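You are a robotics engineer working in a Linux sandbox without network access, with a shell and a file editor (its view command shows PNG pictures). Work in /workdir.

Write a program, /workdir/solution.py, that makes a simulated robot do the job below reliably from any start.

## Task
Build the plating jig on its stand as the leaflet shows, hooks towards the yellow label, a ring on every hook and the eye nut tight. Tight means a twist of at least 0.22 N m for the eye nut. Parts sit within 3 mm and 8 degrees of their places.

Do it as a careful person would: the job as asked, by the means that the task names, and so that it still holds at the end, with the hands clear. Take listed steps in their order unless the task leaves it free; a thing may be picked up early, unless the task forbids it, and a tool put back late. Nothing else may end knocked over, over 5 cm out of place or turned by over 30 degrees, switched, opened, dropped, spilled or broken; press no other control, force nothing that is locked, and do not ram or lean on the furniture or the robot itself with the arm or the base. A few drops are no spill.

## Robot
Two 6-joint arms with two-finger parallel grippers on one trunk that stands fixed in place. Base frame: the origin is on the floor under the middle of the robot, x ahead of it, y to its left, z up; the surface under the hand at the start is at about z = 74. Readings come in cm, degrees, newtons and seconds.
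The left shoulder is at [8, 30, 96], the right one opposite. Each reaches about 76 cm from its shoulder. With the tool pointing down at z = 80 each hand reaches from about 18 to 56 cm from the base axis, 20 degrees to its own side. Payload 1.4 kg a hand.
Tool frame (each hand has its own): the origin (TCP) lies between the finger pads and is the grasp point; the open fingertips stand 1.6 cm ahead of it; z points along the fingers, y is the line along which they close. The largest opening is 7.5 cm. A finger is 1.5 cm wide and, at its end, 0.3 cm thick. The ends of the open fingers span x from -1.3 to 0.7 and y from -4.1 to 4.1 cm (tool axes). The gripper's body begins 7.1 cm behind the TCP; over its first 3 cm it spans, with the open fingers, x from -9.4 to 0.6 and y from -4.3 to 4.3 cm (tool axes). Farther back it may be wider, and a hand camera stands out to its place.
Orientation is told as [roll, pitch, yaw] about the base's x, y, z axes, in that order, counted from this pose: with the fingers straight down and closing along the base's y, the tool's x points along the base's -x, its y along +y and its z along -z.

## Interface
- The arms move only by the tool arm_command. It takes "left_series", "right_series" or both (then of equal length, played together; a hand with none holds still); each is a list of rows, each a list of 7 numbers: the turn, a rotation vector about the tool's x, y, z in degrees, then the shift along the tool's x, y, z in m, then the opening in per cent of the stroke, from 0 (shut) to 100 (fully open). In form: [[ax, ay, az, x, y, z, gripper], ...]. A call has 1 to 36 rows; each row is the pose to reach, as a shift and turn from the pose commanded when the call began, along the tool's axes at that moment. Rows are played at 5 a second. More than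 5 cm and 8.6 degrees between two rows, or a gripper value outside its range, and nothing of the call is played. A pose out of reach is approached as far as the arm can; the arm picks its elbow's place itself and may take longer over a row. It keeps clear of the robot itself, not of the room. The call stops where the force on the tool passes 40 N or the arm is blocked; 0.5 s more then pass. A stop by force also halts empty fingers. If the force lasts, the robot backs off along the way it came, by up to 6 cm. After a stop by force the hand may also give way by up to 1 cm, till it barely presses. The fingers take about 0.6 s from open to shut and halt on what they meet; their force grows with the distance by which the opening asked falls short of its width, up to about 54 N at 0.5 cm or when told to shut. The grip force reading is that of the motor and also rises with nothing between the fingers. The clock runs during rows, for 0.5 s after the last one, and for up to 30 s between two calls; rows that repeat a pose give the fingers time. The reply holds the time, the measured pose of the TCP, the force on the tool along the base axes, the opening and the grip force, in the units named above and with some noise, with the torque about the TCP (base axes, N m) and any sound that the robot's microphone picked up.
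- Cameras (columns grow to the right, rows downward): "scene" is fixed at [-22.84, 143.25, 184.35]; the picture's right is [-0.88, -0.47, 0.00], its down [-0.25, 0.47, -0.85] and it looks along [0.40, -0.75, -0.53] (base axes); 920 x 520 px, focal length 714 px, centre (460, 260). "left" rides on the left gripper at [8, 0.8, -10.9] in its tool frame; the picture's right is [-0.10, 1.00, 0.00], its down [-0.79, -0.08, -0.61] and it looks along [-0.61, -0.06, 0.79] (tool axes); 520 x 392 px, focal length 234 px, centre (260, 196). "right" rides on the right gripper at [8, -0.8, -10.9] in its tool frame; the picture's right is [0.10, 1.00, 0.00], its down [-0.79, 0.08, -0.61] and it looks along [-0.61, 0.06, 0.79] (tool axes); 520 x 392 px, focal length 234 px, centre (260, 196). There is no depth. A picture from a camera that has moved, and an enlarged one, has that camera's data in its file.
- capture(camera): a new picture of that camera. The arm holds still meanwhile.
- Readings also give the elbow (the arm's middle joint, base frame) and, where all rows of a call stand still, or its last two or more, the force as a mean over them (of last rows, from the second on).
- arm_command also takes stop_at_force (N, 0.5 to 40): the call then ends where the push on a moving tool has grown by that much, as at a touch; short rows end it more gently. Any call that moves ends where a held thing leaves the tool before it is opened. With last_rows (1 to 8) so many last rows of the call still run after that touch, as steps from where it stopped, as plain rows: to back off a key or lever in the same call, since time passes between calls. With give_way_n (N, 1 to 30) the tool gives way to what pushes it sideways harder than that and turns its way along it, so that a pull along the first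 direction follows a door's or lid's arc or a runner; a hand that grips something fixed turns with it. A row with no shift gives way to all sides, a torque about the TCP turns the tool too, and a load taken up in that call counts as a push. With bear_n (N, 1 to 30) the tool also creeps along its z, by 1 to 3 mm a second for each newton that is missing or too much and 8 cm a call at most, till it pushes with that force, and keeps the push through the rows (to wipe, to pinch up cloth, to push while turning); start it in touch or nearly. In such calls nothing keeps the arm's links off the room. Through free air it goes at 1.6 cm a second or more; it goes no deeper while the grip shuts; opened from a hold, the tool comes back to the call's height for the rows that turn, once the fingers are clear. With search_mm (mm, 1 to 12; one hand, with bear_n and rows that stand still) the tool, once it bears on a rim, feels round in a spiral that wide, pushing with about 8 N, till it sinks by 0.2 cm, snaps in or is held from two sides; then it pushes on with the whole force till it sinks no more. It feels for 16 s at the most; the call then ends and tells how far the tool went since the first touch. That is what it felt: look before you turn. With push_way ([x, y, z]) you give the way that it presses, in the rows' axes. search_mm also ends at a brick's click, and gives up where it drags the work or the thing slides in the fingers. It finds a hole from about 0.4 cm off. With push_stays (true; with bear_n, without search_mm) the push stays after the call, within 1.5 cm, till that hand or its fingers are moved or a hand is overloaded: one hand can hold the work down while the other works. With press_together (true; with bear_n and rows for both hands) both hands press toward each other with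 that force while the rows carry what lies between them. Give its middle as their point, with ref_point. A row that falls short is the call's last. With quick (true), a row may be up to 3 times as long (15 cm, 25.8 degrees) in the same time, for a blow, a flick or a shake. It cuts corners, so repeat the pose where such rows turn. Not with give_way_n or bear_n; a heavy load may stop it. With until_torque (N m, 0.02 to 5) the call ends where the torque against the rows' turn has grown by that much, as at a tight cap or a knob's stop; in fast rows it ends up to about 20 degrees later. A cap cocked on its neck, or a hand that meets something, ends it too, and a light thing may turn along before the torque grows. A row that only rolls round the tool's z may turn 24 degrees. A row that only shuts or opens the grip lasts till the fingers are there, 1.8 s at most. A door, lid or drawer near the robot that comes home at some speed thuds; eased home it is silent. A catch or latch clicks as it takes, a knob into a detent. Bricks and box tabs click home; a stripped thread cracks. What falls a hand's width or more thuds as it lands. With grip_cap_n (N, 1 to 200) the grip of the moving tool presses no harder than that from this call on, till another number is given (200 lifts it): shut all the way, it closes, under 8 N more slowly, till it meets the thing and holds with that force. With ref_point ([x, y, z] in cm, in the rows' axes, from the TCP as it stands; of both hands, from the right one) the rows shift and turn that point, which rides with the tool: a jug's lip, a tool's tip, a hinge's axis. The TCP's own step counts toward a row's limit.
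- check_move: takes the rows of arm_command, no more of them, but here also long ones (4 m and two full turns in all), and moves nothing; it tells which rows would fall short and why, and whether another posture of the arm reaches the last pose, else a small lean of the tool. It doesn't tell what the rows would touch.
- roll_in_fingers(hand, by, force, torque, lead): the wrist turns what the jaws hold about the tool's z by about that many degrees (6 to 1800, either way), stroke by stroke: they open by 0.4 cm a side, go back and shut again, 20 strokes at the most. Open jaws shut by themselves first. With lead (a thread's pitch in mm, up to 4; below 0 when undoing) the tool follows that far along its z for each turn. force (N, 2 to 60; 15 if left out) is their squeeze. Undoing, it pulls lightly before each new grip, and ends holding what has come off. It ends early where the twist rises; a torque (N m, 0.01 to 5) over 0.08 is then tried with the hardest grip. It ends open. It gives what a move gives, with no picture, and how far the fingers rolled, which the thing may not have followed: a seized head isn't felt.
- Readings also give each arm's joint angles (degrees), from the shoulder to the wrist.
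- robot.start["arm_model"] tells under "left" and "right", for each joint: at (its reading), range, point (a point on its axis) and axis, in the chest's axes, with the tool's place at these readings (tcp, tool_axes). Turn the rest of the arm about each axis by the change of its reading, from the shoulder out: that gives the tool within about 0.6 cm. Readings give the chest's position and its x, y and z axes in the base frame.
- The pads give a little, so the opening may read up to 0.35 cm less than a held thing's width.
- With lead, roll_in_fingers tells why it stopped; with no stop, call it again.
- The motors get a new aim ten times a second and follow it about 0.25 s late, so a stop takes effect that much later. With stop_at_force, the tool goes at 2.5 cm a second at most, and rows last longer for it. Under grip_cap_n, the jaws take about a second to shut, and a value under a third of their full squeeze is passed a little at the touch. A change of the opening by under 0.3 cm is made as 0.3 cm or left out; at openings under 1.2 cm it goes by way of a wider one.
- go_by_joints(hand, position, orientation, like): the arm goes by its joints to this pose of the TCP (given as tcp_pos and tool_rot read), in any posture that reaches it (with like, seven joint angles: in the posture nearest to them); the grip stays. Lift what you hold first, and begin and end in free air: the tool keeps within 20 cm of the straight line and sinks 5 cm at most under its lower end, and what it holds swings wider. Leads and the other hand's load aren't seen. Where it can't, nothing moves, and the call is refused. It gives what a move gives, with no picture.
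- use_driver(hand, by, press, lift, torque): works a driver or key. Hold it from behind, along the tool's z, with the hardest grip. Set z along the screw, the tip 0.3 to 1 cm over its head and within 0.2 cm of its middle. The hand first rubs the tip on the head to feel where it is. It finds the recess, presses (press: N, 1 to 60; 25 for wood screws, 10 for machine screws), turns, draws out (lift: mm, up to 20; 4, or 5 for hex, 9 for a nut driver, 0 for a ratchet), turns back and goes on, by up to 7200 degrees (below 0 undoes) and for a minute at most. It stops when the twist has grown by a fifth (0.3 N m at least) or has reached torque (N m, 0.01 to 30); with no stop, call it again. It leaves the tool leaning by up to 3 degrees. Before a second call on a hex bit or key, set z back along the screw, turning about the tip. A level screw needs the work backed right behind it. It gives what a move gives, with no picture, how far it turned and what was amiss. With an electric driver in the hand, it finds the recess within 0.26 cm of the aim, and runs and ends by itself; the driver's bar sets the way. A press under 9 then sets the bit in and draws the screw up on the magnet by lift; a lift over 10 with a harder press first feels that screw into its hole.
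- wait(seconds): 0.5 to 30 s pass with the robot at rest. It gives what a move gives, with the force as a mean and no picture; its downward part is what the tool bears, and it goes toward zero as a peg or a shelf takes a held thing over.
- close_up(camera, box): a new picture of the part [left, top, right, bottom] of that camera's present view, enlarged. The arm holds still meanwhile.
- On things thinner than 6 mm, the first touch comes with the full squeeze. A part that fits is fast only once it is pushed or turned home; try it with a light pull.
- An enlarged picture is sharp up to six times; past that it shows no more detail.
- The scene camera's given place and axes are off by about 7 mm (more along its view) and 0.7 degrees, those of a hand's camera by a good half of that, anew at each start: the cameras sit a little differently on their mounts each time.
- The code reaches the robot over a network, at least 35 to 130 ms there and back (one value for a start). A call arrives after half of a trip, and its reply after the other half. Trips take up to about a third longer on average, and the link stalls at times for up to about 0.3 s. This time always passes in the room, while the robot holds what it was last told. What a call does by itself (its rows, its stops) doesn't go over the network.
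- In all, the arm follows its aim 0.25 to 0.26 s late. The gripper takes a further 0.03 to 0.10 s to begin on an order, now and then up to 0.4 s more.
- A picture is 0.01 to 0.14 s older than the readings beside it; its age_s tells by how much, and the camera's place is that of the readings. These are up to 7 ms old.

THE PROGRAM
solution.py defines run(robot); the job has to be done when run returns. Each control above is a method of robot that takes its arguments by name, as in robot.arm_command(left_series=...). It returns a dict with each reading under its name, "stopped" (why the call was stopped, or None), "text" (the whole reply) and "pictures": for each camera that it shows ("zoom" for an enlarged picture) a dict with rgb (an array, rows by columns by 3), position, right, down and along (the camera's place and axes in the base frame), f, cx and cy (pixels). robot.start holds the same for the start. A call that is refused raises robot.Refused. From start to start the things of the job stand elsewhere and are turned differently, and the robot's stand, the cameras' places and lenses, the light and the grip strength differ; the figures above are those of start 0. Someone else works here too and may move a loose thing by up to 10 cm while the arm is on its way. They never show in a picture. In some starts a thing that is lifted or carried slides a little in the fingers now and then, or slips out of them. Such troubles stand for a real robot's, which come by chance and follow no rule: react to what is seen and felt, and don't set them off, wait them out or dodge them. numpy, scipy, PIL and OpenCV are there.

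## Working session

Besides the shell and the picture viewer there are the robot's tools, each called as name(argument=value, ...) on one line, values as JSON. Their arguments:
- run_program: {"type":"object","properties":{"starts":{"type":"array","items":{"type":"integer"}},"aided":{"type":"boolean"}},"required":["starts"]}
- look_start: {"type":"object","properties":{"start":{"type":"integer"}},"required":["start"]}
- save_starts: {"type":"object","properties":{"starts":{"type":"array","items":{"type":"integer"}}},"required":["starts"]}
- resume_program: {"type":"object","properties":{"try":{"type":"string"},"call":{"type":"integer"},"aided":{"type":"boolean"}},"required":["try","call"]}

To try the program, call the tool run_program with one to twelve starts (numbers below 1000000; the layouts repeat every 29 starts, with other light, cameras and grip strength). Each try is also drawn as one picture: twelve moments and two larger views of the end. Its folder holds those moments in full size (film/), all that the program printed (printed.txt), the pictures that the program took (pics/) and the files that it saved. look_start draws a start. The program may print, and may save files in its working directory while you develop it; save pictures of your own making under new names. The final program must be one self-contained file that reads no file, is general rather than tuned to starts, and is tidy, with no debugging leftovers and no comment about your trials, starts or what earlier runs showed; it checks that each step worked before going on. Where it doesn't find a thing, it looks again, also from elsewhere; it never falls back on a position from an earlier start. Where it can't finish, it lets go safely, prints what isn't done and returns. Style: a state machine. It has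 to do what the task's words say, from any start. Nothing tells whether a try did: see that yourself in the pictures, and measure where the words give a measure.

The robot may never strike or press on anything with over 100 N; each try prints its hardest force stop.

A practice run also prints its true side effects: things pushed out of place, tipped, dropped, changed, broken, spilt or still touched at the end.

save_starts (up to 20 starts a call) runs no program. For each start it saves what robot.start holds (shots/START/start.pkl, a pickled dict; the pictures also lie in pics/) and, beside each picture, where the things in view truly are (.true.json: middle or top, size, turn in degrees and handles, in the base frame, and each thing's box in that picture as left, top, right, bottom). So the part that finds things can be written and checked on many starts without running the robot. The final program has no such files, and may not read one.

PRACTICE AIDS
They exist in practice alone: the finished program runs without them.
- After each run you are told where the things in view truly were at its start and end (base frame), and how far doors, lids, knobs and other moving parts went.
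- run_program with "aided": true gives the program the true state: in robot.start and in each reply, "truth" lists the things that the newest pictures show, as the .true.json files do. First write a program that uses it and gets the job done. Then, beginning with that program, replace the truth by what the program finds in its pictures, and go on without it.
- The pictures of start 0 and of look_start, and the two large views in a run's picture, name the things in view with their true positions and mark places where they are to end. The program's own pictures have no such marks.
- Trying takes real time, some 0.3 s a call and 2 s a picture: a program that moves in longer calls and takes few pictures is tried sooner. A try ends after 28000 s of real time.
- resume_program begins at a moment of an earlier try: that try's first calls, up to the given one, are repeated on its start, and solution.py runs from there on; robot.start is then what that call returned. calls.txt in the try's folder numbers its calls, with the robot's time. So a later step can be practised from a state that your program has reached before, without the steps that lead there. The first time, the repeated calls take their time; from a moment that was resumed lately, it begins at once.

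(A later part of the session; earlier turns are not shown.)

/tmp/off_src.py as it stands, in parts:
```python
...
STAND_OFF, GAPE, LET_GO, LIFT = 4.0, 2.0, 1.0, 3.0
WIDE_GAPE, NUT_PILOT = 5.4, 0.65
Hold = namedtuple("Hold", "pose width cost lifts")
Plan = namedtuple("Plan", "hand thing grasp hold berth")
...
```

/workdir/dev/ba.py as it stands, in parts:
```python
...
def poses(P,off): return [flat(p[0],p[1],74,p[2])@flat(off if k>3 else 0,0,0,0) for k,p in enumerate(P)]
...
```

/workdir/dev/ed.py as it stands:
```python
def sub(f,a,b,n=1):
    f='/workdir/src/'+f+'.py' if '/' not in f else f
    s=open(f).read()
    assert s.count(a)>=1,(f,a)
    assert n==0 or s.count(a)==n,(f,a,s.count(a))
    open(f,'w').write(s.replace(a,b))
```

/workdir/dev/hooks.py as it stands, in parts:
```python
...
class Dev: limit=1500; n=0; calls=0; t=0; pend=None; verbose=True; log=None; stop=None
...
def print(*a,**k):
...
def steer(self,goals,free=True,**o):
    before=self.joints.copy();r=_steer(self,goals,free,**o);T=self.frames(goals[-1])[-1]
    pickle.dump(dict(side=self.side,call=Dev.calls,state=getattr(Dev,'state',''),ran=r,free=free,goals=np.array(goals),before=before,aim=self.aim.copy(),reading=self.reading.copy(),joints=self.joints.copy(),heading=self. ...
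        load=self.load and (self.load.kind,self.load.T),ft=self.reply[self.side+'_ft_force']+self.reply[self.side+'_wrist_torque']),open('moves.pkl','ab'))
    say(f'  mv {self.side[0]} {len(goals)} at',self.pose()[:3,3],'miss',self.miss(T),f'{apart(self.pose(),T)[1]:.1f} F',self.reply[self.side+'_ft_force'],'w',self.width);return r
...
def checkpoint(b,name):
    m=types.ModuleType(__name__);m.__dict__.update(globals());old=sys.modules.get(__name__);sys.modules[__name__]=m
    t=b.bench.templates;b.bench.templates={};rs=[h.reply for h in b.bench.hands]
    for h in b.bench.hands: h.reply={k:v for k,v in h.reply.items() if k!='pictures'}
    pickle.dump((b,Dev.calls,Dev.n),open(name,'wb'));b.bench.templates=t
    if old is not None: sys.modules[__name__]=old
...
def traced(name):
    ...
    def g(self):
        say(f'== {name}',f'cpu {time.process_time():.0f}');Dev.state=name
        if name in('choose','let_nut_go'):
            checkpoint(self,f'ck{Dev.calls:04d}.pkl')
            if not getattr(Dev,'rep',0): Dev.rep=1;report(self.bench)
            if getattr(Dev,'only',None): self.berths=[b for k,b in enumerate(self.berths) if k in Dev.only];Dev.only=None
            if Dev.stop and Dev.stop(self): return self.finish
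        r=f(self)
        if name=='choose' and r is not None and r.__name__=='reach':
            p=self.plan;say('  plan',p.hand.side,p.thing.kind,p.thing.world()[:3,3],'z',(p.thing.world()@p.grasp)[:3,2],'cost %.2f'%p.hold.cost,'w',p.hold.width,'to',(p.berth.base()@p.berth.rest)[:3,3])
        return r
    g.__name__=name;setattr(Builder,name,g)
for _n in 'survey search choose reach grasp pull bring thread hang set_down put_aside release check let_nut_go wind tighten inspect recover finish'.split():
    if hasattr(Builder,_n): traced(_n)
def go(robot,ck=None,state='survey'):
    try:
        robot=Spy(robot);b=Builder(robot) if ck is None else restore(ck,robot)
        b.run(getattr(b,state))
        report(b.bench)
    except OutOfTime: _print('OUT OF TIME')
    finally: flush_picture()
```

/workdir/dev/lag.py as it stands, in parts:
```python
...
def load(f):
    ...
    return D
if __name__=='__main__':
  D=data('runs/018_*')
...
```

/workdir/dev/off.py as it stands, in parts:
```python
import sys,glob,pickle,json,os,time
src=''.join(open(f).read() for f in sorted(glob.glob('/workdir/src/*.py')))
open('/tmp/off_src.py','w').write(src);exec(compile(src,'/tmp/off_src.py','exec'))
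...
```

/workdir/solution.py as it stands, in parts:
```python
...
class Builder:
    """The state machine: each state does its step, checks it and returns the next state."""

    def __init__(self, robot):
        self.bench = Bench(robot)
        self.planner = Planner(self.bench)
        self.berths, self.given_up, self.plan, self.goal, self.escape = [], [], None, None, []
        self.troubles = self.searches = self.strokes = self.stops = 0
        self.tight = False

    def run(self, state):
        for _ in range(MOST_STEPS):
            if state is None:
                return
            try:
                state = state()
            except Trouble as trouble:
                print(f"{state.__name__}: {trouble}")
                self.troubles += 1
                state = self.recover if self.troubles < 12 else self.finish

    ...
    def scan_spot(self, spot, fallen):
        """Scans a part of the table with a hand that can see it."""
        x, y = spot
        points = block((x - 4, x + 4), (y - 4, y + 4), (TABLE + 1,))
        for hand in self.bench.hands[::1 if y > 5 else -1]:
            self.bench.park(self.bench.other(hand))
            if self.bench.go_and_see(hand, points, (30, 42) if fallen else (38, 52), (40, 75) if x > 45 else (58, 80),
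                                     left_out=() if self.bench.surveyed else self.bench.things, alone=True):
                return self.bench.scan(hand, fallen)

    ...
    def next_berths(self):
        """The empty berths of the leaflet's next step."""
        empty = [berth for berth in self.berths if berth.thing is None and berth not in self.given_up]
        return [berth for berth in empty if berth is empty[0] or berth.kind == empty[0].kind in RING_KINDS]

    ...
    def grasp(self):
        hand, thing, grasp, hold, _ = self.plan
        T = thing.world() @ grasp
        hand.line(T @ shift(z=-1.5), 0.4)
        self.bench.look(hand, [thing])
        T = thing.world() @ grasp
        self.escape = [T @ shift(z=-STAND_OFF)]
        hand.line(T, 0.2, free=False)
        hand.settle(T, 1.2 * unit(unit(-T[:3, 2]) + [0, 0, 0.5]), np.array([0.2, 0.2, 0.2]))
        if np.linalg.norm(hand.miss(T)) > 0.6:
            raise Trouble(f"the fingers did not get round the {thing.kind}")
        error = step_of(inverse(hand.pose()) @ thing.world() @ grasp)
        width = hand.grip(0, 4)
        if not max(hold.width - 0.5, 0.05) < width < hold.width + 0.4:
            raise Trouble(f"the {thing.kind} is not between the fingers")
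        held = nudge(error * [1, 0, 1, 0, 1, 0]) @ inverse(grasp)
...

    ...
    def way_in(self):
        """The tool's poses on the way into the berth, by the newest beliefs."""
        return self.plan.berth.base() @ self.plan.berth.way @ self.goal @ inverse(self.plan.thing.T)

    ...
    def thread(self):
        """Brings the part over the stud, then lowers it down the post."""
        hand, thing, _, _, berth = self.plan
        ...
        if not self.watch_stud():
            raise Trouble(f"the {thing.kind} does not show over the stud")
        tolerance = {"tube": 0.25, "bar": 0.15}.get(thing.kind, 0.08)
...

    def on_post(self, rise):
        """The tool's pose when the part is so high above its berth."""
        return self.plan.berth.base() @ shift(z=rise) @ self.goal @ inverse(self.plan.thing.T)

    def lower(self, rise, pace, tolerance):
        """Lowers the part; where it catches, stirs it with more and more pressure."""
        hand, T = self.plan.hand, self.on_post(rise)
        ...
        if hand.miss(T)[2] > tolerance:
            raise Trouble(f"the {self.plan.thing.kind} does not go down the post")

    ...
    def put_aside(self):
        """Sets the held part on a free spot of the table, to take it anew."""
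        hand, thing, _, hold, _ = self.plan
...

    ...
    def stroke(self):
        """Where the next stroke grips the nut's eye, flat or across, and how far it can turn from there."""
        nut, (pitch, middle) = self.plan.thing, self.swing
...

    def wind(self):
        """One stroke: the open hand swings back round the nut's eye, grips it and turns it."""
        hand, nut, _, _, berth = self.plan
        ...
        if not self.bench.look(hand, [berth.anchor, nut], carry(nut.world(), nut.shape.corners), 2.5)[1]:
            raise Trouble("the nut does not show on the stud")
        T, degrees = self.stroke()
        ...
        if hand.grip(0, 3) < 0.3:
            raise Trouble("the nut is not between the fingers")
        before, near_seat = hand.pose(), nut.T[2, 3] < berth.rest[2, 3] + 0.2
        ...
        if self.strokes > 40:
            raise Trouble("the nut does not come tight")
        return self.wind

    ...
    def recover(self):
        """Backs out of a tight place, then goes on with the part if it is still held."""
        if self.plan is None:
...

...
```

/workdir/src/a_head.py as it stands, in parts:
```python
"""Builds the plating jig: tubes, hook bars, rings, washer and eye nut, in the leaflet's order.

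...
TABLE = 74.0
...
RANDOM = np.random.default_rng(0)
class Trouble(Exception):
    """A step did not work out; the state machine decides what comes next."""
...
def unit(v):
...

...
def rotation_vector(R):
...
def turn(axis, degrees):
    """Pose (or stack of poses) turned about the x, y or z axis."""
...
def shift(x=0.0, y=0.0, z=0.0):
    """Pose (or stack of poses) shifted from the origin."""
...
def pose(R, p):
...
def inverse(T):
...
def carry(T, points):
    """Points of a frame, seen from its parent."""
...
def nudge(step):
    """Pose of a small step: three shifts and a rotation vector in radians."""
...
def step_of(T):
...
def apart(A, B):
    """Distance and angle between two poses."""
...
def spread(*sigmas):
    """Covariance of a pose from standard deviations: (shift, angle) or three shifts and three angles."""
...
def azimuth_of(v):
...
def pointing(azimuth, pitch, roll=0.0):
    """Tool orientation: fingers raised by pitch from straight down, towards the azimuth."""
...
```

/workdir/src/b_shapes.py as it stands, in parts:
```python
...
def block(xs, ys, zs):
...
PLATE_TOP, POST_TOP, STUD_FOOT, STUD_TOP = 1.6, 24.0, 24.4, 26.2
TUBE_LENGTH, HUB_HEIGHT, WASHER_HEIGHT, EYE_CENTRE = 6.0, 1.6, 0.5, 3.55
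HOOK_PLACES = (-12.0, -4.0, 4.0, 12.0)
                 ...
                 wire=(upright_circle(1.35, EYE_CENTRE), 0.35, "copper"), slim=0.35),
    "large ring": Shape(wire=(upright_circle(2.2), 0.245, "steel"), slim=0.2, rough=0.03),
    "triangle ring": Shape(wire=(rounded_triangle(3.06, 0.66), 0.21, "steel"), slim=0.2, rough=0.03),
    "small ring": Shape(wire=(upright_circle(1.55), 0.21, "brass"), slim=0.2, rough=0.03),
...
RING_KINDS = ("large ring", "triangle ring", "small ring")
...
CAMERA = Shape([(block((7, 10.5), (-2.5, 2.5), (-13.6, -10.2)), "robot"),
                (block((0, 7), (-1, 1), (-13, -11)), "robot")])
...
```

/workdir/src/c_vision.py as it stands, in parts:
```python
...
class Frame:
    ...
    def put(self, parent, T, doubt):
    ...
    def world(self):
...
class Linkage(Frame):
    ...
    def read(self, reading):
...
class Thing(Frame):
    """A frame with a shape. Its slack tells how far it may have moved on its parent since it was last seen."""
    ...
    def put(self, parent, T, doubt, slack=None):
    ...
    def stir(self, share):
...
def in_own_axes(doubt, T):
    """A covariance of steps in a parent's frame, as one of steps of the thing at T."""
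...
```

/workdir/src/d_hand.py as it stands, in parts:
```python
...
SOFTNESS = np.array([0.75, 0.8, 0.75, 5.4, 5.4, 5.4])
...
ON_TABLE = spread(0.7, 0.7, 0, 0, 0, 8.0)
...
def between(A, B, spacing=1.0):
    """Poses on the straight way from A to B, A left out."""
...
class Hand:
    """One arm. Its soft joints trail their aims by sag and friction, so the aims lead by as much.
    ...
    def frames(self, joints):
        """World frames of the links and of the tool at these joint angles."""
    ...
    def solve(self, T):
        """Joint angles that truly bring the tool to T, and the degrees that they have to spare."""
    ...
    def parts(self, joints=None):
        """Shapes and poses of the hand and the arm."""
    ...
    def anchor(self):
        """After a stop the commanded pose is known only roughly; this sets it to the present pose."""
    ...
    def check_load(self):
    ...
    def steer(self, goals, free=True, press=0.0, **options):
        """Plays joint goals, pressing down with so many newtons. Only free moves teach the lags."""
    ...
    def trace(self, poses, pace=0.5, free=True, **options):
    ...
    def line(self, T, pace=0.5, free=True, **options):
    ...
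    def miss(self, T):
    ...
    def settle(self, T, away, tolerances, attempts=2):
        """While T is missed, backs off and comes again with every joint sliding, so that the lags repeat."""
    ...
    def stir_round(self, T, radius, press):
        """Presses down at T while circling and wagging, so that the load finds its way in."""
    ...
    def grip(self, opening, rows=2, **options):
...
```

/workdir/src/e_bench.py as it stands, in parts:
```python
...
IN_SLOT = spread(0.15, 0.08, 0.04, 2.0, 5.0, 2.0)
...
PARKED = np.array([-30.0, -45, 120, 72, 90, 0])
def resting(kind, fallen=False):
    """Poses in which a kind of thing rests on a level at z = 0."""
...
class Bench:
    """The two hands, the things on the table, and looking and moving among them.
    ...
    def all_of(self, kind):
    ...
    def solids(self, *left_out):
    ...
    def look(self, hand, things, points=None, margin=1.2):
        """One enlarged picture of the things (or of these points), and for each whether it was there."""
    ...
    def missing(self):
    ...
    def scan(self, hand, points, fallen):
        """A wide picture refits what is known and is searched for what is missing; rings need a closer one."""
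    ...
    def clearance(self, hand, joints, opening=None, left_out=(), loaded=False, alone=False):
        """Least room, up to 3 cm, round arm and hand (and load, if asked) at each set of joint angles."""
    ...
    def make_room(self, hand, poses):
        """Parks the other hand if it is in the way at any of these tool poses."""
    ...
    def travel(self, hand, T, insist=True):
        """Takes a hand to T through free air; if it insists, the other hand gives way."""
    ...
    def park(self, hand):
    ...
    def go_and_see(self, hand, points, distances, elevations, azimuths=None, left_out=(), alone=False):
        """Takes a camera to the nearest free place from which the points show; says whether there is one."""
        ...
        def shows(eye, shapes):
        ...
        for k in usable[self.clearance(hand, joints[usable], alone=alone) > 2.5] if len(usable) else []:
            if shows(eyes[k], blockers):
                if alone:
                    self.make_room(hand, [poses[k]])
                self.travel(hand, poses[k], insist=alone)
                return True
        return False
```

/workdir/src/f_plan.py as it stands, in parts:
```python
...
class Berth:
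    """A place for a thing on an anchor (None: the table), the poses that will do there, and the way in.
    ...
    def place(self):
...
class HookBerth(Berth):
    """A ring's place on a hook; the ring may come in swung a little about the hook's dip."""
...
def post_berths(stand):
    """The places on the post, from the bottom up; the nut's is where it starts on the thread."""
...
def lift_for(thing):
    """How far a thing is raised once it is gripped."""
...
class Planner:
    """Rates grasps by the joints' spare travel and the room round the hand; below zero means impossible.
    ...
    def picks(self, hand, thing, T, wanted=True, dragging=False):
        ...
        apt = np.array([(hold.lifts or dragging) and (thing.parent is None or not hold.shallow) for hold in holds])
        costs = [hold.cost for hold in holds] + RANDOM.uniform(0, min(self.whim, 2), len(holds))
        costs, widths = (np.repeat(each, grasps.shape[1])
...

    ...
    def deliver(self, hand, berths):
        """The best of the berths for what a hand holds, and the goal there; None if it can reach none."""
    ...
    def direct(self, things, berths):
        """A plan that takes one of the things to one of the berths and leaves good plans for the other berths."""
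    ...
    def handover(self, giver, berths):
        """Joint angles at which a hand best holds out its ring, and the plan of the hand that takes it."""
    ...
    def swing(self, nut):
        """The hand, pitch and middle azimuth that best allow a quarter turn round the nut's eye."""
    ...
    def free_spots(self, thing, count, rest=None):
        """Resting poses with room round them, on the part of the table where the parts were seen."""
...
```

```bash
cd /workdir; cat > src/g_job.py <<'E'


# ---------------------------------------------------------------- the job

FIRST_LOOKOUTS = ((52, 15), (52, 45), (52, -10))
LOOKOUTS = ((-17, 5), (-15, 35), (8, 33), (0, 0), (-15, -26), (2, -28), (10, -10), (-22, -8), (12, 14), (-5, 20))
AROUND = ((0, 0), (-10, 0), (0, 14), (0, -14), (10, 0))
IN_GRIP = spread(0.12, 0.03, 0.12, 1.0, 2.0, 1.0)
RING_IN_GRIP = spread(0.15, 0.04, 0.15, 5.0, 4.0, 3.0)
SLIDING = spread(0.4, 0.05, 0.4, 5.0, 10.0, 4.0)
DROPPED_IN_SLOT = spread(0.15, 1.2, 0.04, 2.0, 5.0, 2.0)
ASKEW = 6.5
THREAD_LEAD, FULL_TWIST, ENOUGH_TWIST = 0.16, 0.35, 0.3
PATIENCE, MOST_STEPS = 9, 700


class Builder:
    """The state machine: each state does its step, checks it and returns the next state."""

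    def __init__(self, robot):
        self.bench = Bench(robot)
        self.planner = Planner(self.bench)
        self.berths, self.given_up, self.inspected = [], [], False
        self.plan, self.goal, self.escape = None, None, []
        self.troubles = self.searches = 0
        self.swing, self.wound, self.undoing, self.idle_twists = None, 0.0, False, [0.1]

    def run(self):
        state = self.survey
        for _ in range(MOST_STEPS):
            try:
                state = state()
            except (Trouble, np.linalg.LinAlgError) as trouble:
                print(f"{state.__name__}: {trouble}")
                self.troubles += 1
                state = self.recover if self.troubles < 2 * PATIENCE else None
            if state is None:
                break
        self.finish()

    # ------------------------------------------------------------ finding

    def near_stand(self, offset):
        return self.bench.all_of("stand")[0].world()[:2, 3] + offset

    def scan_spot(self, spot, fallen):
        """Scans a part of the table with a hand that can see it."""
        bench, (x, y) = self.bench, spot
        points = block((x - 4, x + 4), (y - 4, y + 4), (TABLE + 1,))
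        for hand in bench.hands[::1 if y > 5 else -1]:
            bench.park(bench.other(hand))
            if bench.go_and_see(hand, points, (28, 40) if fallen else (38, 52), (40, 75) if x > 45 else (58, 80),
                                left_out=bench.things, alone=True):
                bench.scan(hand, points, fallen)
                return

    def survey(self):
        bench = self.bench
        for hand in bench.hands:
            if hand.pose()[2, 3] < TABLE + 20:
                hand.line(shift(-8, 0, 14) @ hand.pose(), 1.0)
                bench.park(hand)
        for spot in FIRST_LOOKOUTS * 3:
            if not bench.all_of("stand"):
                self.scan_spot(spot + 2 * RANDOM.normal(size=2), False)
        for count, offset in enumerate(LOOKOUTS * 3 * len(bench.all_of("stand"))):
            if count < 5 or bench.missing():
                self.scan_spot(self.near_stand(offset) + RANDOM.normal(size=2) * count / 8, False)
        return self.begin if bench.all_of("stand") and bench.all_of("leaflet") else None

    def begin(self):
        corners = np.vstack([carry(T, shape.corners) for shape, T in self.bench.solids()])
        self.bench.surveyed, self.bench.edges = True, ConvexHull(corners[:, :2]).equations
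        self.berths = post_berths(self.bench.all_of("stand")[0])
        return self.choose

    def seek(self, thing):
        """Looks at a thing from up to three sides, with empty hands; says whether it is where it should be."""
        bench, things = self.bench, [thing.parent, thing] if thing.support() in ("stand", "bar") else [thing]
        for elevations, aside in (((12, 42), 0), ((40, 70), 25), ((20, 55), -25)):
            points = thing.corners()
            for hand in bench.hands[::1 if points[0, 1] > 5 else -1]:
                azimuths = azimuth_of(points[0] - hand.origin[:3, 3]) / 2 + aside + np.array([-25, 25])
                if bench.go_and_see(hand, points, (22, 36), elevations, azimuths, [thing.parent, thing], alone=True):
                    if bench.look(hand, things, points, 2.5)[-1]:
                        return True
                    break
        return False

    def dropped_in(self, thing):
        """Looks whether a lost part has dropped into a berth, or a slot of the rack, right below it."""
        slots = [Berth(kind, rack, slot, None, DROPPED_IN_SLOT)
                 for kind, slot in RING_SLOTS for rack in self.bench.all_of("rack")]
        last_seen = thing.world()
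        for berth in self.next_berths() + slots:
            off = np.abs(berth.place() - last_seen)[:2, 3]
            if berth.kind == thing.kind and off[0] < 2.2 and off[1] < 3.5:
                thing.put(berth.anchor, berth.rest, berth.slack)
                if self.seek(thing):
                    if berth not in slots:
                        self.fill(berth, thing)
                    return
        thing.lose(last_seen)

    def search(self):
        """Looks for parts that have moved or fallen: where they were last, round there, then all over the table."""
        bench = self.bench
        self.searches += 1
        lost = [thing for thing in bench.things if thing.lost and not thing.sought]
        for thing in lost:
            self.dropped_in(thing)
            thing.sought = True
        kinds = {thing.kind for thing in lost or self.next_berths()}
        spots = [thing.world()[:2, 3] + offset for thing in lost for offset in AROUND]
        for spot in spots + [self.near_stand(offset) for offset in LOOKOUTS]:
            if kinds.intersection(bench.missing()):
                self.scan_spot(spot + self.searches * RANDOM.normal(size=2), True)
        for berth in self.berths:
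            if berth.thing is not None and berth.thing.lost and berth.kind not in bench.missing():
                berth.thing = None
        return self.choose

    # ------------------------------------------------------------ choosing

    def next_berths(self):
        """The empty berths of the leaflet's next step."""
        empty = [berth for berth in self.berths if berth.thing is None and berth not in self.given_up]
        return [berth for berth in empty if berth is empty[0] or berth.kind == empty[0].kind in RING_KINDS]

    def loose(self, kind):
        placed = [berth.thing for berth in self.berths]
        return [thing for thing in self.bench.all_of(kind) if thing not in placed and not thing.tries["given up"]]

    def choose(self):
        berths = self.next_berths()
        if any(thing.lost and not thing.sought for thing in self.bench.things):
            return self.search
        if not berths:
            return None if self.inspected else self.inspect
        things = sorted(self.loose(berths[0].kind), key=lambda thing: thing.world()[0, 3])
        if not things and self.searches < 2:
            return self.search
        if self.troubles >= PATIENCE:
            return self.give_up
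        if things and things[0].support() == "stand":
            return self.face_nut
        self.planner.whim = self.troubles
        self.plan = self.planner.plan(things, berths)
        if self.plan is None:
            self.troubles += PATIENCE // 3
        return self.choose if self.plan is None else self.reach

    def give_up(self):
        """Goes on without one ring; without a part of the stack nothing more can be built."""
        berths = self.next_berths()
        self.given_up += berths[:1] if berths[0].kind in RING_KINDS else self.berths
        if self.plan is not None and self.plan.thing.kind == berths[0].kind:
            self.plan.thing.tries["given up"] += 1
        self.troubles = 0
        return self.choose

    # ------------------------------------------------------------ picking

    def reach(self):
        """Brings the open hand before the part and looks whether that is still as planned."""
        bench, (hand, thing, grasp, hold, _) = self.bench, self.plan
        hand.opening, planned = hold.width + GAPE, thing.world() @ grasp
        bench.make_room(hand, planned @ shift(z=[-STAND_OFF, 0]))
        bench.travel(hand, planned @ shift(z=-STAND_OFF))
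        thing.stir(0.3)
        if not bench.look(hand, [thing])[0]:
            if thing.support() == "table" or thing.support() != "hand" and not self.seek(thing):
                thing.lose(thing.world())
            raise Trouble(f"the {thing.kind} does not show before the hand")
        distance, angle = apart(planned, thing.world() @ grasp)
        if distance > 1.2 or angle > 12:
            raise Trouble(f"the {thing.kind} is not as it was seen")
        return self.grasp

    def grasp(self):
        hand, thing, grasp, hold, _ = self.plan
        self.escape = [hand.pose()]
        hand.line(thing.world() @ grasp @ shift(z=-1.5), 0.4)
        self.bench.look(hand, [thing])
        T = thing.world() @ grasp
        hand.line(T, 0.2, free=False)
        back = unit(-T[:3, 2] + [0, 0, 0.5 * (thing.support() == "table")])
        hand.settle(T, 1.2 * back, np.array([0.2, 0.2, 0.2]))
        if np.linalg.norm(hand.miss(T)) > 0.6:
            raise Trouble(f"the fingers did not get round the {thing.kind}")
        error = step_of(inverse(hand.pose()) @ thing.world() @ grasp)
        if not max(hold.width - 0.5, 0.1) < hand.grip(0, 4) < hold.width + 0.4:
            raise Trouble(f"the {thing.kind} is not between the fingers")
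        held, support, lift = nudge(error * [1, 0, 1, 0, 1, 0]) @ inverse(grasp), thing.support(), lift_for(thing)
        thing.put(hand.tool, held, in_own_axes(RING_IN_GRIP if thing.kind in RING_KINDS else IN_GRIP, held),
                  in_own_axes(SLIDING, held))
        hand.load, hand.hold, self.escape = thing, hold, []
        if support == "hand":
            return self.part_hands
        if not hold.lifts:
            return self.pull
        if support == "bar":
            return self.straighten
        hand.line(shift(z=lift) @ hand.pose(), 0.3)
        self.bench.look(hand, [thing])
        return self.bring

    def pull(self):
        self.goal = self.plan.berth.rest
        self.plan.hand.line(self.way_in()[-1], 0.25, free=False)
        return self.release

    def offer(self):
        """Holds a ring out for the other hand, which takes it in a way that suits a hook."""
        bench, (giver, ring, *_) = self.bench, self.plan
        ring.tries["offered"] += 1
        found = self.planner.handover(giver, self.next_berths()) if ring.tries["offered"] % 5 else None
        if found is None:
            return self.put_aside
        joints, plan = found
        bench.park(plan.hand)
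        bench.travel(giver, giver.frames(joints)[-1])
        ring.stir(0.15)
        bench.look(giver, [ring])
        self.plan, bench.giver = plan, giver.parts() + [(CAMERA, giver.pose())]
        return self.reach

    def part_hands(self):
        taker, giver = self.plan.hand, self.bench.other(self.plan.hand)
        giver.load, self.bench.giver = None, []
        giver.grip(giver.hold.width + LET_GO, 3)
        giver.line(giver.pose() @ shift(z=-2 * STAND_OFF), 0.3)
        self.bench.park(giver)
        self.bench.look(taker, [taker.load])
        return self.bring

    # ------------------------------------------------------------ placing

    def way_in(self):
        """The tool's poses on the way into the berth, by the newest beliefs."""
        return self.plan.berth.base() @ self.plan.berth.way @ self.goal @ inverse(self.plan.thing.T)

    def bring(self):
        """Carries the part to where the way into a berth begins."""
        hand, thing, _, _, berth = self.plan
        berths = [each for each in self.next_berths() if each.kind == thing.kind and self.troubles < PATIENCE]
        found = self.planner.deliver(hand, [berth] if berth.anchor is None else berths)
        if found is None:
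            return self.offer if thing.kind in RING_KINDS and berths else self.put_aside
        berth, self.goal = found
        self.plan = self.plan._replace(berth=berth)
        self.bench.make_room(hand, self.way_in()[:1])
        self.bench.travel(hand, self.way_in()[0])
        if berth.anchor is None:
            return self.set_down
        return self.hang if thing.kind in RING_KINDS else self.thread

    def watchers(self, points, azimuths, elevations):
        """The free hand, if it can be brought to see the points, and the working one."""
        hand, thing, _, _, berth = self.plan
        other = self.bench.other(hand)
        placed = self.bench.go_and_see(other, points, (22, 36), elevations, azimuths, [berth.anchor, thing])
        return [other, hand] if placed else [hand]

    def watch_stud(self):
        """Looks at the stud and the part over it; says whether both showed."""
        hand, thing, _, _, berth = self.plan
        azimuths = np.sort(azimuth_of(hand.pose()[:, 2]) + hand.sign * np.array([50, 105]))
        points = carry(berth.base(), block((-0.7, 0.7), (-0.7, 0.7), (STUD_TOP - 2.5, STUD_TOP + 3)))
        watchers = self.watchers(points, azimuths, (8, 35))[::-1]
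        return np.array([self.bench.look(each, [berth.anchor, thing], points) for each in watchers], bool).any(0).all()

    def thread(self):
        """Brings the part over the stud, then lowers it down the post."""
        hand, thing, _, _, berth = self.plan
        berth.anchor.stir(0.2)
        thing.stir(0.15)
        if not self.watch_stud():
            raise Trouble(f"the {thing.kind} does not show over the stud")
        tolerance = {"tube": 0.25, "bar": 0.15}.get(thing.kind, 0.08)
        for _ in range(3):
            T = self.on_post(berth.entry + 0.6)
            hand.line(T, 0.15)
            hand.settle(T, (0, 0, 1.2), np.array([tolerance, tolerance, 0.45]))
            self.watch_stud()
            if np.linalg.norm(hand.miss(self.on_post(0))[:2]) < 1.5 * tolerance:
                break
        self.escape = [self.way_in()[0]]
        if thing.kind == "nut":
            berth.rest, self.wound, self.undoing = self.goal, 0.0, False
            self.lower(-0.25, 0.08, 0.5)
            return self.release
        self.lower(berth.entry - 1.0, 0.08, 0.6)
        self.bench.make_room(hand, self.way_in())
        if berth.entry > 3.4:
            self.lower(berth.entry - 3.4, 0.12, 0.7)
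        for rise in berth.way[2:-1, 2, 3]:
            self.lower(rise, 0.35, 1.5)
        self.lower(0, 0.3, 0.4)
        return self.release

    def on_post(self, rise):
        """The tool's pose when the part is so high above its berth."""
        return self.plan.berth.base() @ shift(z=rise) @ self.goal @ inverse(self.plan.thing.T)

    def lower(self, rise, pace, tolerance):
        """Lowers the part; where it catches, stirs it with more and more pressure."""
        hand, T = self.plan.hand, self.on_post(rise)
        hand.line(T, pace, free=False)
        for radius, press in ((0.15, 0.7), (0.25, 1.5), (0.35, 2.0), (0.2, 4.0)):
            if hand.miss(T)[2] > tolerance:
                hand.stir_round(T, radius, press)
        if hand.miss(T)[2] > tolerance:
            raise Trouble(f"the {self.plan.thing.kind} does not go down the post")

    def watch_hook(self, whole_bar=False):
        """Looks at bar and ring, first from the front; says for each look whether they showed."""
        _, ring, _, _, berth = self.plan
        bar, seen = berth.anchor, []
        points = np.vstack([ring.corners(), carry(berth.place(), ring.shape.corners)])
        for hand in self.watchers(points, (-40, 40), (8, 40)):
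            if whole_bar:
                self.bench.look(hand, [bar.parent, bar], bar.corners())
            seen.append(self.bench.look(hand, [bar, ring], points, 2.5))
        return np.array(seen, bool)

    def way_over_hook(self):
        """The way in, but with the hook aimed at the middle of what the fingers leave open of the ring."""
        way, ring = self.way_in(), self.plan.thing
        outward = unit(self.goal[:3, :3] @ (inverse(ring.T)[:3, 3] * [0, 1, 1]))
        return shift(*np.outer([0.3, 0.3, 0.3, 0.15, 0], self.plan.berth.base()[:3, :3] @ outward).T) @ way

    def hang(self):
        """Slips the ring over its hook and looks whether it is round it."""
        hand, ring, _, _, berth = self.plan
        bar = berth.anchor
        bar.stir(0.8)
        ring.stir(0.2)
        if not self.watch_hook(whole_bar=True).any(0).all():
            raise Trouble(f"the {ring.kind} does not show before its hook")
        way = self.way_over_hook()
        self.bench.make_room(hand, way)
        self.escape = [way[0]]
        hand.line(way[1], 0.15)
        hand.settle(way[1], -1.2 * berth.base()[:3, 0], np.array([0.5, 0.25, 0.25]))
        self.escape = [way[2], way[0]]
        hand.trace(np.concatenate([between(hand.pose(), way[2]), between(way[2], way[3])]), 0.1, free=False)
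        bar.stir(0.8)
        ring.stir(0.4)
        seen = self.watch_hook().any(0).all()
        x, y, z = (inverse(berth.base() @ berth.dip) @ ring.world())[:3, 3]
        if not seen or x < -0.65 or math.hypot(y, z) > 1.2:
            raise Trouble(f"the {ring.kind} did not go over its hook")
        return self.seat

    def straighten(self):
        """A ring that hung askew has been gripped again; this lifts it off the hook's dip, to seat it anew."""
        hand, ring, _, _, berth = self.plan
        berth.thing, seen = None, inverse(berth.base()) @ ring.world()
        self.goal = berth.goals[np.argmin([apart(seen, goal)[1] for goal in berth.goals] + 30 * berth.costs)]
        self.escape = list(self.way_over_hook()[[3, 2, 0]])
        hand.line(shift(z=0.6) @ self.way_in()[-1], 0.1, free=False)
        self.bench.look(hand, [berth.anchor, ring], ring.corners(), 2.5)
        return self.seat

    def seat(self):
        way = self.way_over_hook()
        self.escape = list(way[[3, 2, 0]])
        self.plan.hand.line(way[-1], 0.1, free=False)
        return self.release

    def set_down(self):
        self.plan.thing.stir(0.15)
        self.bench.look(self.plan.hand, [self.plan.thing])
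        self.plan.hand.line(self.way_in()[-1], 0.2, free=False)
        return self.release

    def put_aside(self):
        """Sets the held part on a free spot of the table, to take it anew."""
        berth = self.planner.aside(self.plan.hand)
        if berth is None:
            raise Trouble(f"there is no room for the {self.plan.thing.kind}")
        self.plan, self.troubles = self.plan._replace(berth=berth), self.troubles + 1
        return self.bring

    def release(self):
        hand, thing, _, hold, berth = self.plan
        hand.load, self.escape = None, [hand.pose() @ shift(z=-STAND_OFF)]
        thing.put(berth.anchor, berth.rest, berth.slack)
        hand.grip(hold.width + LET_GO, 3)
        hand.line(self.escape.pop(), 0.25)
        return self.check_ring if thing.support() == "bar" else self.check

    def check(self):
        hand, thing, _, _, berth = self.plan
        if not self.bench.look(hand, [thing])[0]:
            thing.lose(thing.world())
            raise Trouble(f"the {thing.kind} does not show where it was put")
        if berth.anchor is not None:
            self.fill(berth, thing)
        return self.choose

    def check_ring(self):
        """A ring counts as hung when it shows from the front; if it hangs askew, it is gripped once more."""
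        _, ring, _, _, berth = self.plan
        berth.anchor.stir(0.4)
        self.fill(berth, ring)
        seen = self.watch_hook()[:-1, 1]
        if not (seen.any() or self.seek(ring)):
            ring.lose(ring.world())
            raise Trouble(f"the {ring.kind} is not on its hook")
        turned = np.degrees(rotation_vector(ring.T[:3, :3]))
        if math.hypot(turned[2], turned[0] * (ring.kind == "triangle ring")) > ASKEW and ring.tries["seated"] < 2:
            ring.tries["seated"] += 1
            self.plan = self.planner.direct([ring], [berth])
            return self.choose if self.plan is None else self.reach
        return self.choose

    def fill(self, berth, thing):
        """Books a part as placed; a bar brings four hooks. The nut counts only once it is tight."""
        if thing.kind != "nut":
            berth.thing, self.troubles, self.searches, self.inspected = thing, 0, 0, False
        if thing.kind == "bar":
            kind = RING_KINDS[sum(each.kind == "bar" and each.thing is not None for each in self.berths) - 1]
            after = self.berths.index(berth) + 1
            self.berths[after:after] = [HookBerth(kind, thing, place) for place in HOOK_PLACES]

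    def inspect(self):
        """Looks once more at every ring, as later steps may have knocked one off."""
        hooks = [berth for berth in self.berths if berth.kind in RING_KINDS and berth.thing is not None]
        for berth in sorted(hooks, key=lambda berth: berth.rest[1, 3]):
            ring, sought = berth.thing, berth.thing.lost
            ring.put(berth.anchor, berth.rest, berth.slack)
            berth.anchor.stir(0.4)
            if not self.seek(ring):
                ring.lose(ring.world())
                ring.sought = sought
        self.inspected = True
        return self.choose

    # ------------------------------------------------------------ the nut

    def round_stud(self, T, degrees):
        """Poses that carry T clockwise round the stud, sinking with the thread."""
        base, angles = self.plan.berth.base(), np.linspace(0, degrees, int(abs(degrees) / 3) + 1)
        return base @ shift(z=-THREAD_LEAD * angles / 360) @ turn("z", -angles) @ inverse(base) @ T

    def stroke(self):
        """Where the next stroke grips the nut's eye, flat or across, and how far it can turn from there."""
        nut, (pitch, middle), sense = self.plan.thing, self.swing, -1 if self.undoing else 1
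        unused = (55 + sense * (middle - azimuth_of(nut.world()[:, 0]))) % 90
        eye = carry(self.plan.berth.base(), (0, 0, nut.T[2, 3] + EYE_CENTRE))
        return shift(*eye) @ pointing(middle + sense * (55 - unused), pitch) @ shift(z=-0.2), sense * (100 - unused)

    def face_nut(self):
        """Brings an open hand before the nut on the stud."""
        nut = self.loose("nut")[0]
        hand, *self.swing = self.planner.swing(nut)
        self.plan = Plan(hand, nut, None, Hold(None, WIDE_GAPE - GAPE, 0), self.next_berths()[0])
        hand.opening = WIDE_GAPE
        self.bench.park(self.bench.other(hand))
        self.bench.travel(hand, self.stroke()[0] @ shift(z=-STAND_OFF))
        self.bench.look(hand, [nut.parent, nut], nut.corners(), 2.5)
        return self.wind

    def twist(self):
        return self.plan.hand.reply[self.plan.hand.side + "_wrist_torque"][2]

    def wind(self):
        """One stroke: the open hand swings back round the nut's eye, grips it and turns it."""
        hand, nut, _, _, berth = self.plan
        hand.anchor()
        hand.line(self.stroke()[0], 1.0)
        self.escape = [hand.pose() @ shift(z=-STAND_OFF)]
        nut.stir(0.4)
        if not self.bench.look(hand, [berth.anchor, nut], nut.corners(), 2.5)[1]:
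            nut.lose(nut.world())
            raise Trouble("the nut does not show on the stud")
        T, degrees = self.stroke()
        distance, angle = apart(hand.pose(), T)
        if distance > 0.35 or angle > 5:
            hand.line(T, 0.5)
        else:
            T = shift(*-hand.miss(T)) @ hand.pose()
        if hand.grip(0, 3) < 0.3:
            raise Trouble("the nut is not between the fingers")
        before = hand.pose()
        ran = hand.trace(self.round_stud(T, degrees), 0.55, free=False, press=1.0,
                         until_torque=0.6 if self.undoing else 0.27)
        self.book_turn(before)
        if not self.undoing and (not ran or self.twist() > np.median(self.idle_twists) + 0.12):
            return self.tighten
        self.idle_twists += [] if self.undoing else [self.twist()]
        hand.grip(WIDE_GAPE, 3)
        self.undoing &= self.wound > -90 and ran
        if self.wound > 8 * 360:
            raise Trouble("the nut does not come tight")
        return self.wind

    def book_turn(self, before):
        """Moves the nut by as much as the hand has turned it."""
        hand, nut, _, _, berth = self.plan
        turned = (azimuth_of(before[:, 1]) - azimuth_of(hand.pose()[:, 1]) + 180) % 360 - 180
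        nut.T = berth.rest = shift(z=-THREAD_LEAD * turned / 360) @ nut.T @ turn("z", -turned)
        self.wound += turned
        self.escape = [hand.pose() @ shift(z=-STAND_OFF)]

    def tighten(self):
        """Turns on in small steps and reads the twist, less what the arm's own friction shows as twist."""
        hand, nut, _, _, berth = self.plan
        before, twists = hand.pose(), [0.0]
        path, spare = hand.solve(self.round_stud(before, 24)[1:])
        for goal in path[np.minimum.accumulate(spare) > 0]:
            hand.steer([goal] * 3, free=False)
            twists.append(self.twist() - np.median(self.idle_twists))
            if twists[-1] > FULL_TWIST or len(twists) > 3 and twists[-1] < max(max(twists) - 0.07, 0.08):
                break
        hand.line(hand.pose(), 0.3, free=False)
        self.book_turn(before)
        hand.grip(WIDE_GAPE, 3)
        if max(twists) < ENOUGH_TWIST - 0.02 * min(nut.tries["firm"], 3):
            nut.tries["firm"] += max(twists) > 0.2
            return self.wind
        if self.wound < 540 and nut.T[2, 3] > NUT_SEAT + 0.25:
            self.undoing = True
            raise Trouble("the nut binds above its seat")
        hand.line(self.escape.pop(), 0.3)
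        berth.thing, self.troubles = nut, 0
        return self.choose

    # ------------------------------------------------------------ when things go wrong, and the end

    def recover(self):
        """Backs out of a tight place, then goes on with the part if it is still held."""
        if not self.berths:
            return self.survey
        escape, self.escape, self.bench.giver = self.escape, [], []
        if escape and self.plan.hand.load is None:
            self.plan.hand.grip(self.plan.hold.width + GAPE, 3)
        for T in escape:
            try:
                self.plan.hand.line(T, 0.2, free=False)
            except Trouble as trouble:
                print(f"backing out: {trouble}")
        for hand in self.bench.hands:
            if hand.load is not None:
                hand.grip(0)
                self.plan = Plan(hand, hand.load, None, hand.hold, self.plan.berth)
                return self.bring if hand.hold.lifts else self.release
        return self.choose

    def finish(self):
        """Lets go of what is still held, takes the hands clear and tells what is not done."""
        self.bench.giver = []
        for hand in self.bench.hands:
            try:
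                if hand.load is not None:
                    height, hand.load = hand.load.corners()[:, 2].min() - TABLE, None
                    hand.line(shift(z=-height) @ hand.pose(), 0.2, free=False, stop_at_force=20)
                    hand.grip(hand.hold.width + GAPE, 3)
                self.bench.park(hand)
            except Trouble as trouble:
                print(f"the {hand.side} hand is not clear: {trouble}")
        left = Counter(berth.kind for berth in self.berths if berth.thing is None or berth.thing.lost)
        if not self.berths:
            print("Not done: nothing is built, as the stand or the leaflet was not found.")
        elif left:
            print("Not done:", ", ".join(f"{count} x {kind}" for kind, count in left.items()))
        else:
            print("The jig is built.")


def run(robot):
    Builder(robot).run()
E
python - <<'E'
import sys
sys.path.insert(0,'/workdir/dev')
from ed import sub
sub('c_vision','''    def support(self):''','''    def lose(self, last_seen):
        self.put(None, last_seen, spread(1.0, 10.0))
        self.lost = True

    def support(self):''')
sub('d_hand','''            thing.put(None, thing.world(), ON_TABLE)
            thing.lost = True
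''','''            thing.lose(thing.world())
''')
sub('d_hand','''ON_TABLE = spread(0.7, 0.7, 0, 0, 0, 8.0)
''','')
sub('e_bench','''LEVEL = ''','''ON_TABLE = spread(0.7, 0.7, 0, 0, 0, 8.0)
LEVEL = ''')
sub('e_bench','''        if np.any(self.clearance(hand, joints, loaded=True) < self.clearance(hand, joints, loaded=True, alone=True)):
            self.park''','''        if np.any(self.clearance(hand, joints, loaded=True) < self.clearance(hand, joints, loaded=True, alone=True)):
            self.park''')
E
```

```text
(no output)
```

```bash
cd /workdir; python - <<'E'
import sys
sys.path.insert(0,'/workdir/dev')
from ed import sub
sub('g_job','''        hand.grip(hold.width + LET_GO, 3)
        hand.line(self.escape.pop(), 0.25)
''','''        hand.grip(hold.width + LET_GO, 3)
        self.back_out()
''')
sub('g_job','''        hand.line(self.escape.pop(), 0.3)
        berth.thing, self.troubles = nut, 0
''','''        berth.thing, self.troubles = nut, 0
        self.back_out()
''')
sub('g_job','''    def recover(self):
        """Backs out of a tight place, then goes on with the part if it is still held."""
        if not self.berths:
            return self.survey
        escape, self.escape, self.bench.giver = self.escape, [], []
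        if escape and self.plan.hand.load is None:
            self.plan.hand.grip(self.plan.hold.width + GAPE, 3)
        for T in escape:
            try:
                self.plan.hand.line(T, 0.2, free=False)
            except Trouble as trouble:
                print(f"backing out: {trouble}")
''','''    def back_out(self):
        """Leaves a tight place by the poses noted on the way in."""
        while self.escape:
            try:
                self.plan.hand.line(self.escape.pop(0), 0.25, free=False)
            except Trouble as trouble:
                print(f"backing out: {trouble}")

    def recover(self):
        """Backs out, then goes on with the part if it is still held."""
        if not self.berths:
            return self.survey
        if self.escape and self.plan.hand.load is None:
            self.plan.hand.grip(self.plan.hold.width + GAPE, 3)
        self.back_out()
        self.bench.giver = []
''')
sub('g_job','''        if things and things[0].support() == "stand":
            return self.face_nut
        self.planner.whim = self.troubles
''','''        if things and things[0].kind == "nut" and things[0].support() == "stand":
            return self.face_nut
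        self.planner.whim = np.clip(0.5 * (self.troubles - 1), 0, 2)
''')
sub('f_plan','RANDOM.uniform(0, min(self.whim, 2), len(holds))','RANDOM.uniform(0, self.whim, len(holds))')
sub('g_job','''        kinds = {thing.kind for thing in lost or self.next_berths()}
''','''        kinds = {thing.kind for thing in lost} or set(bench.missing())
''')
sub('g_job','''        ring.tries["offered"] += 1
''','''        ring.tries["offered"] += 1
        self.troubles += ring.tries["offered"] > 2
''')
sub('g_job','(inverse(ring.T)[:3, 3] * [0, 1, 1])','(carry(inverse(ring.T), (0, 0, 1.2)) * [0, 1, 1])')
sub('e_bench','''            if shows(eyes[k], blockers):
                if alone:
                    self.make_room(hand, [poses[k]])
                self.travel(hand, poses[k], insist=alone)
                return True
        return False''','''            if shows(eyes[k], blockers):
                try:
                    if alone:
                        self.make_room(hand, [poses[k]])
                    self.travel(hand, poses[k], insist=alone)
                except Trouble as trouble:
                    print(f"going to look: {trouble}")
                    return False
                return True
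        return False''')
# dev hooks
h='/workdir/dev/hooks.py'
sub(h,"""for _n in 'survey search choose reach grasp pull bring thread hang set_down put_aside release check let_nut_go wind tighten inspect recover finish'.split():""",
"""for _n in 'survey search choose give_up reach grasp pull offer part_hands bring thread hang straighten seat set_down put_aside release check check_ring face_nut wind tighten inspect recover finish'.split():""")
sub(h,"if name in('choose','let_nut_go'):","if name in('choose',):")
sub(h,"if Dev.stop and Dev.stop(self): return self.finish","if Dev.stop and Dev.stop(self): return None")
sub(h,"if name=='choose' and r is not None and r.__name__=='reach':","if r is not None and r.__name__=='reach':")
sub(h,"""        b.run(getattr(b,state))
""","""        if state!='survey': b.survey=getattr(b,state)
        b.run()
""")
sub(h,"    t=b.bench.templates;b.bench.templates={};rs=[h.reply for h in b.bench.hands]\n","")
sub(h,";b.bench.templates=t","")
E
cat > dev/mock.py <<'E'
# offline dry run: ideal arms, no pictures.  usage: [F=failure rate] [V=1] python dev/mock.py layouts...
import sys,glob,pickle,time,os
src=''.join(open(f).read() for f in sorted(glob.glob('/workdir/src/*.py')))
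open('/tmp/mock_src%d.py'%os.getpid(),'w').write(src)
exec(compile(src,'/tmp/mock_src%d.py'%os.getpid(),'exec'))
np.set_printoptions(precision=1,suppress=True,linewidth=200)
LAY=pickle.load(open('/workdir/dev/lay.pkl','rb'));START=pickle.load(open('/workdir/shots/0/start.pkl','rb'))
V=int(os.environ.get('V',0));F=float(os.environ.get('F',0));NOISE=float(os.environ.get('N',0))
class R:
    start=START
    class Refused(Exception):pass
class M: t=0;pics=0;b=None;state='';worst={};rng=None
def play(self,aims,**o):
    aims=np.array(aims);M.t+=len(aims)/5+0.7
    b=M.b.bench;p=M.b.plan
    out=[p.thing] if p is not None and M.state not in('reach','bring') else []
    g=b.giver;near=M.state=='part_hands' or (M.state=='recover')
    c=b.clearance(self,aims,left_out=out,opening=self.width if self.opening==0 else self.opening,alone=near).min()
    if c<M.worst.get(M.state,(0.0,))[0]: M.worst[M.state]=(round(c,2),p and p.thing.kind[:2])
    self.aim=self.joints=self.reading=aims[-1].copy();self.linkage.read(self.joints)
    self.width=self.opening if self.opening>0 else p.hold.width
    tight=M.b.wound>1150
    self.reply={'stopped':None,'text':'',self.side+'_wrist_torque':[0,0,0.5 if tight else 0.1]}
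    if self.load is not None and M.rng.random()<F/4: self.width=0;self.check_load()
    return not(o.get('until_torque') and tight)
SOFTNESS[:]=0;Hand.play=play;Hand.learn_lag=lambda *a:None;Hand.anchor=lambda s:None
def look(self,hand,things,*a,**k):
    M.pics+=1
    for t in things:
        if NOISE and t.parent is hand.tool and M.state=='grasp': t.T=nudge(NOISE*M.rng.normal(size=6)*([.15,.03,.15,.06,.06,.04] if t.kind in RING_KINDS else [.1,.02,.1,.01,.03,.01]))@t.T
        if F and t.support()=='bar' and M.state=='check_ring' and M.rng.random()<0.1: t.T=t.T@turn('z',10)
    return [M.rng.random()>=F for t in things]
Bench.look=look;Bench.fit_fingers=lambda *a:None
def scan(self,hand,points,fallen):
    M.pics+=1
    for kind in self.missing():
        if M.rng.random()<0.5:
            t=Thing(self.belief,kind,None,shift(*points.mean(0)),ON_TABLE);t.lost=True
            rests=resting(kind,True);rest=rests[M.rng.integers(len(rests)) if kind!='bar' else 0]
            sp=M.b.planner.free_spots(t,5,rest);t.put(None,sp[-1],ON_TABLE);self.things.append(t)
            if V: print('   found',kind,t.T[:3,3],t.T[:3,2])
Bench.scan=scan
def stand_of(l): r=min(LAY[l]['large ring']);return np.array([r[0]+13.1,r[1]+22.2])
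def build(l,seed):
    rng=M.rng=np.random.default_rng(seed)
    b=M.b=Builder(R());be=b.bench;s=stand_of(l)
    for h in be.hands:
        h.lag[:]=0;h.aim=h.joints=h.reading=PARKED.copy();h.linkage.read(h.joints)
        if NOISE: h.base.T=h.base.T@nudge(rng.normal(size=6)*[.4,.4,.4,.008,.008,.008]);h.linkage.offsets=rng.normal(size=6)*[1,.7,1,1.5,1.5,2];h.linkage.read(h.joints)
    def add(kind,x,y,yaw):
        t=Thing(be.belief,kind,None,shift(x,y,TABLE)@turn('z',yaw)@resting(kind)[0],ON_TABLE);be.things.append(t);return t
    add('stand',*s,0);rack=add('rack',*(s+[-6.8,-30]),0)
    be.things+=[Thing(be.belief,k,rack,T,IN_SLOT) for k,T in RING_SLOTS]
    add('leaflet',*(s+([13.5,-rng.uniform(15,28)] if seed%2 else [12,-17])),0 if seed%2 else -20)
    for x,y,a in LAY[l]['hook bar']:
        T=shift(x,y)@turn('z',a+90)@shift(1.15);add('bar',T[0,3],T[1,3],a+90)
    for x,y,a in LAY[l]['spacer tube']: add('tube',x,y,a)
    spots=[np.array(t[:2])-stand_of(k) for k in range(28) for t in LAY[k]['spacer tube']]+[(-24,-32),(-23,-43),(-20,-20)]*6
    for kind in ['tube']*(3-len(LAY[l]['spacer tube']))+['bar']*(3-len(LAY[l]['hook bar']))+['washer','nut']:
        for _ in range(999):
            p=s+spots[rng.integers(len(spots))] if kind!='bar' else s+[rng.uniform(-25,10),rng.uniform(25,40)]
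            pts=np.array([[*p,TABLE+0.7]]) if kind!='bar' else np.array([[p[0],p[1]+d,TABLE+.7] for d in(-12,-6,0,6,12)])
            if p[0]>23 and min(sh.distance(carry(inverse(T),pts)).min() for sh,T in be.solids())>4:break
        add(kind,*p,rng.uniform(0,360)*(kind!='bar'))
    b.begin();b.survey=b.choose;return b
def traced(name):
    f=getattr(Builder,name)
    def g(self):
        M.state=name;t=time.process_time()
        try: r=f(self)
        finally: M.cpu[name]=M.cpu.get(name,0)+time.process_time()-t
        if name in('put_aside','give_up','search'): M.seq.append('<'+name+'>')
        if r is not None and r.__name__=='reach':
            p=self.plan;tag={'offer':'=','check_ring':'^'}.get(name,'')+p.hand.side[0].upper()+p.thing.kind[:2]+('' if p.berth.anchor else '~' if p.hold.lifts else '>');M.seq.append(tag)
            if V: print(tag,p.thing.world()[:3,3],(p.thing.world()@p.grasp)[:3,2],p.hold.cost,p.berth.place()[:3,3],'t',round(M.t))
            if len(M.seq)>90: return None
        return r
    g.__name__=name;setattr(Builder,name,g)
for n in 'search choose give_up reach grasp pull offer part_hands bring thread hang straighten seat set_down put_aside release check check_ring face_nut wind tighten inspect recover finish'.split(): traced(n)
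if __name__=='__main__':
  for a in sys.argv[1:]:
    l,_,seed=a.partition(':');l=int(l);M.t=M.pics=0;M.worst={};M.cpu={};M.seq=[]
    b=build(l,int(seed or l));print('---',l,stand_of(l));b.run()
    print(' '.join(M.seq),'| t',round(M.t),'pics',M.pics,M.worst,{k:round(v) for k,v in M.cpu.items() if v>3},flush=True)
E
export OMP_NUM_THREADS=1; (timeout 500 python dev/mock.py 0 20 24 > /tmp/m1.txt 2>&1 &  timeout 500 python dev/mock.py 28 23 13 > /tmp/m2.txt 2>&1; wait); cat /tmp/m1.txt /tmp/m2.txt
```

```text
--- 0 [59.5  8.5]
The jig is built.
Ltu Lba Lla Lla Rla Rla Ltu Lba~ Lba Rtr Ltr Rtr Rtr Rtu~ Ltu Lba> Lba Rsm Rsm Rsm Lsm Lwa Lnu | t 1028 pics 232 {'seat': (np.float64(-0.03), 'tr')} {'choose': 22, 'reach': 10, 'bring': 14}
--- 20 [59.5 13.5]
The jig is built.
Ltu Lba Lla Lla Lla Rla Ltu Lba> Lba~ Lba Rtr Rtr Rtr Rtr Ltu Lba> Lba Rsm Rsm Rsm Lsm Lwa Lnu | t 1042 pics 233 {'seat': (np.float64(-0.03), 'tr')} {'choose': 21, 'reach': 10, 'bring': 17}
--- 24 [59.5  8.5]
Not done: 1 x nut
Ltu Lba Lla Lla Rla Rla Ltu Lba Rtr Rtr Rtr Rtr =Ltr Ltu Lba> Lba Rsm Rsm Rsm Lsm Lwa <give_up> | t 767 pics 199 {'seat': (np.float64(-0.03), 'tr')} {'choose': 15, 'reach': 10, 'bring': 10}
--- 28 [49.5 43.5]
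Not done: 1 x bar, 1 x washer, 1 x nut
Ltu Lba Lla Lla Lla Lla Ltu Lba> Lba Ltr Ltr Ltr Ltr Ltu <give_up> | t 473 pics 105 {} {'choose': 11, 'bring': 12}
--- 23 [54.5  8.5]
Not done: 1 x tube, 1 x bar, 1 x washer, 1 x nut
Ltu Lba Lla Rla Lla Rla Ltu Lba Ltr Rtr Ltr Rtr <give_up> | t 468 pics 128 {'seat': (np.float64(-0.18), 'tr')} {'choose': 12, 'bring': 10}
--- 13 [54.5  3.5]
The jig is built.
Ltu Lba Lla Rla Rla Lla Ltu Lba~ Lba Rtr Ltr Ltr Rtr Ltu Lba~ Lba Rsm Rsm Rsm Lsm Lwa Lnu | t 1039 pics 229 {'seat': (np.float64(-0.18), 'tr')} {'choose': 28, 'reach': 14, 'bring': 19}
```

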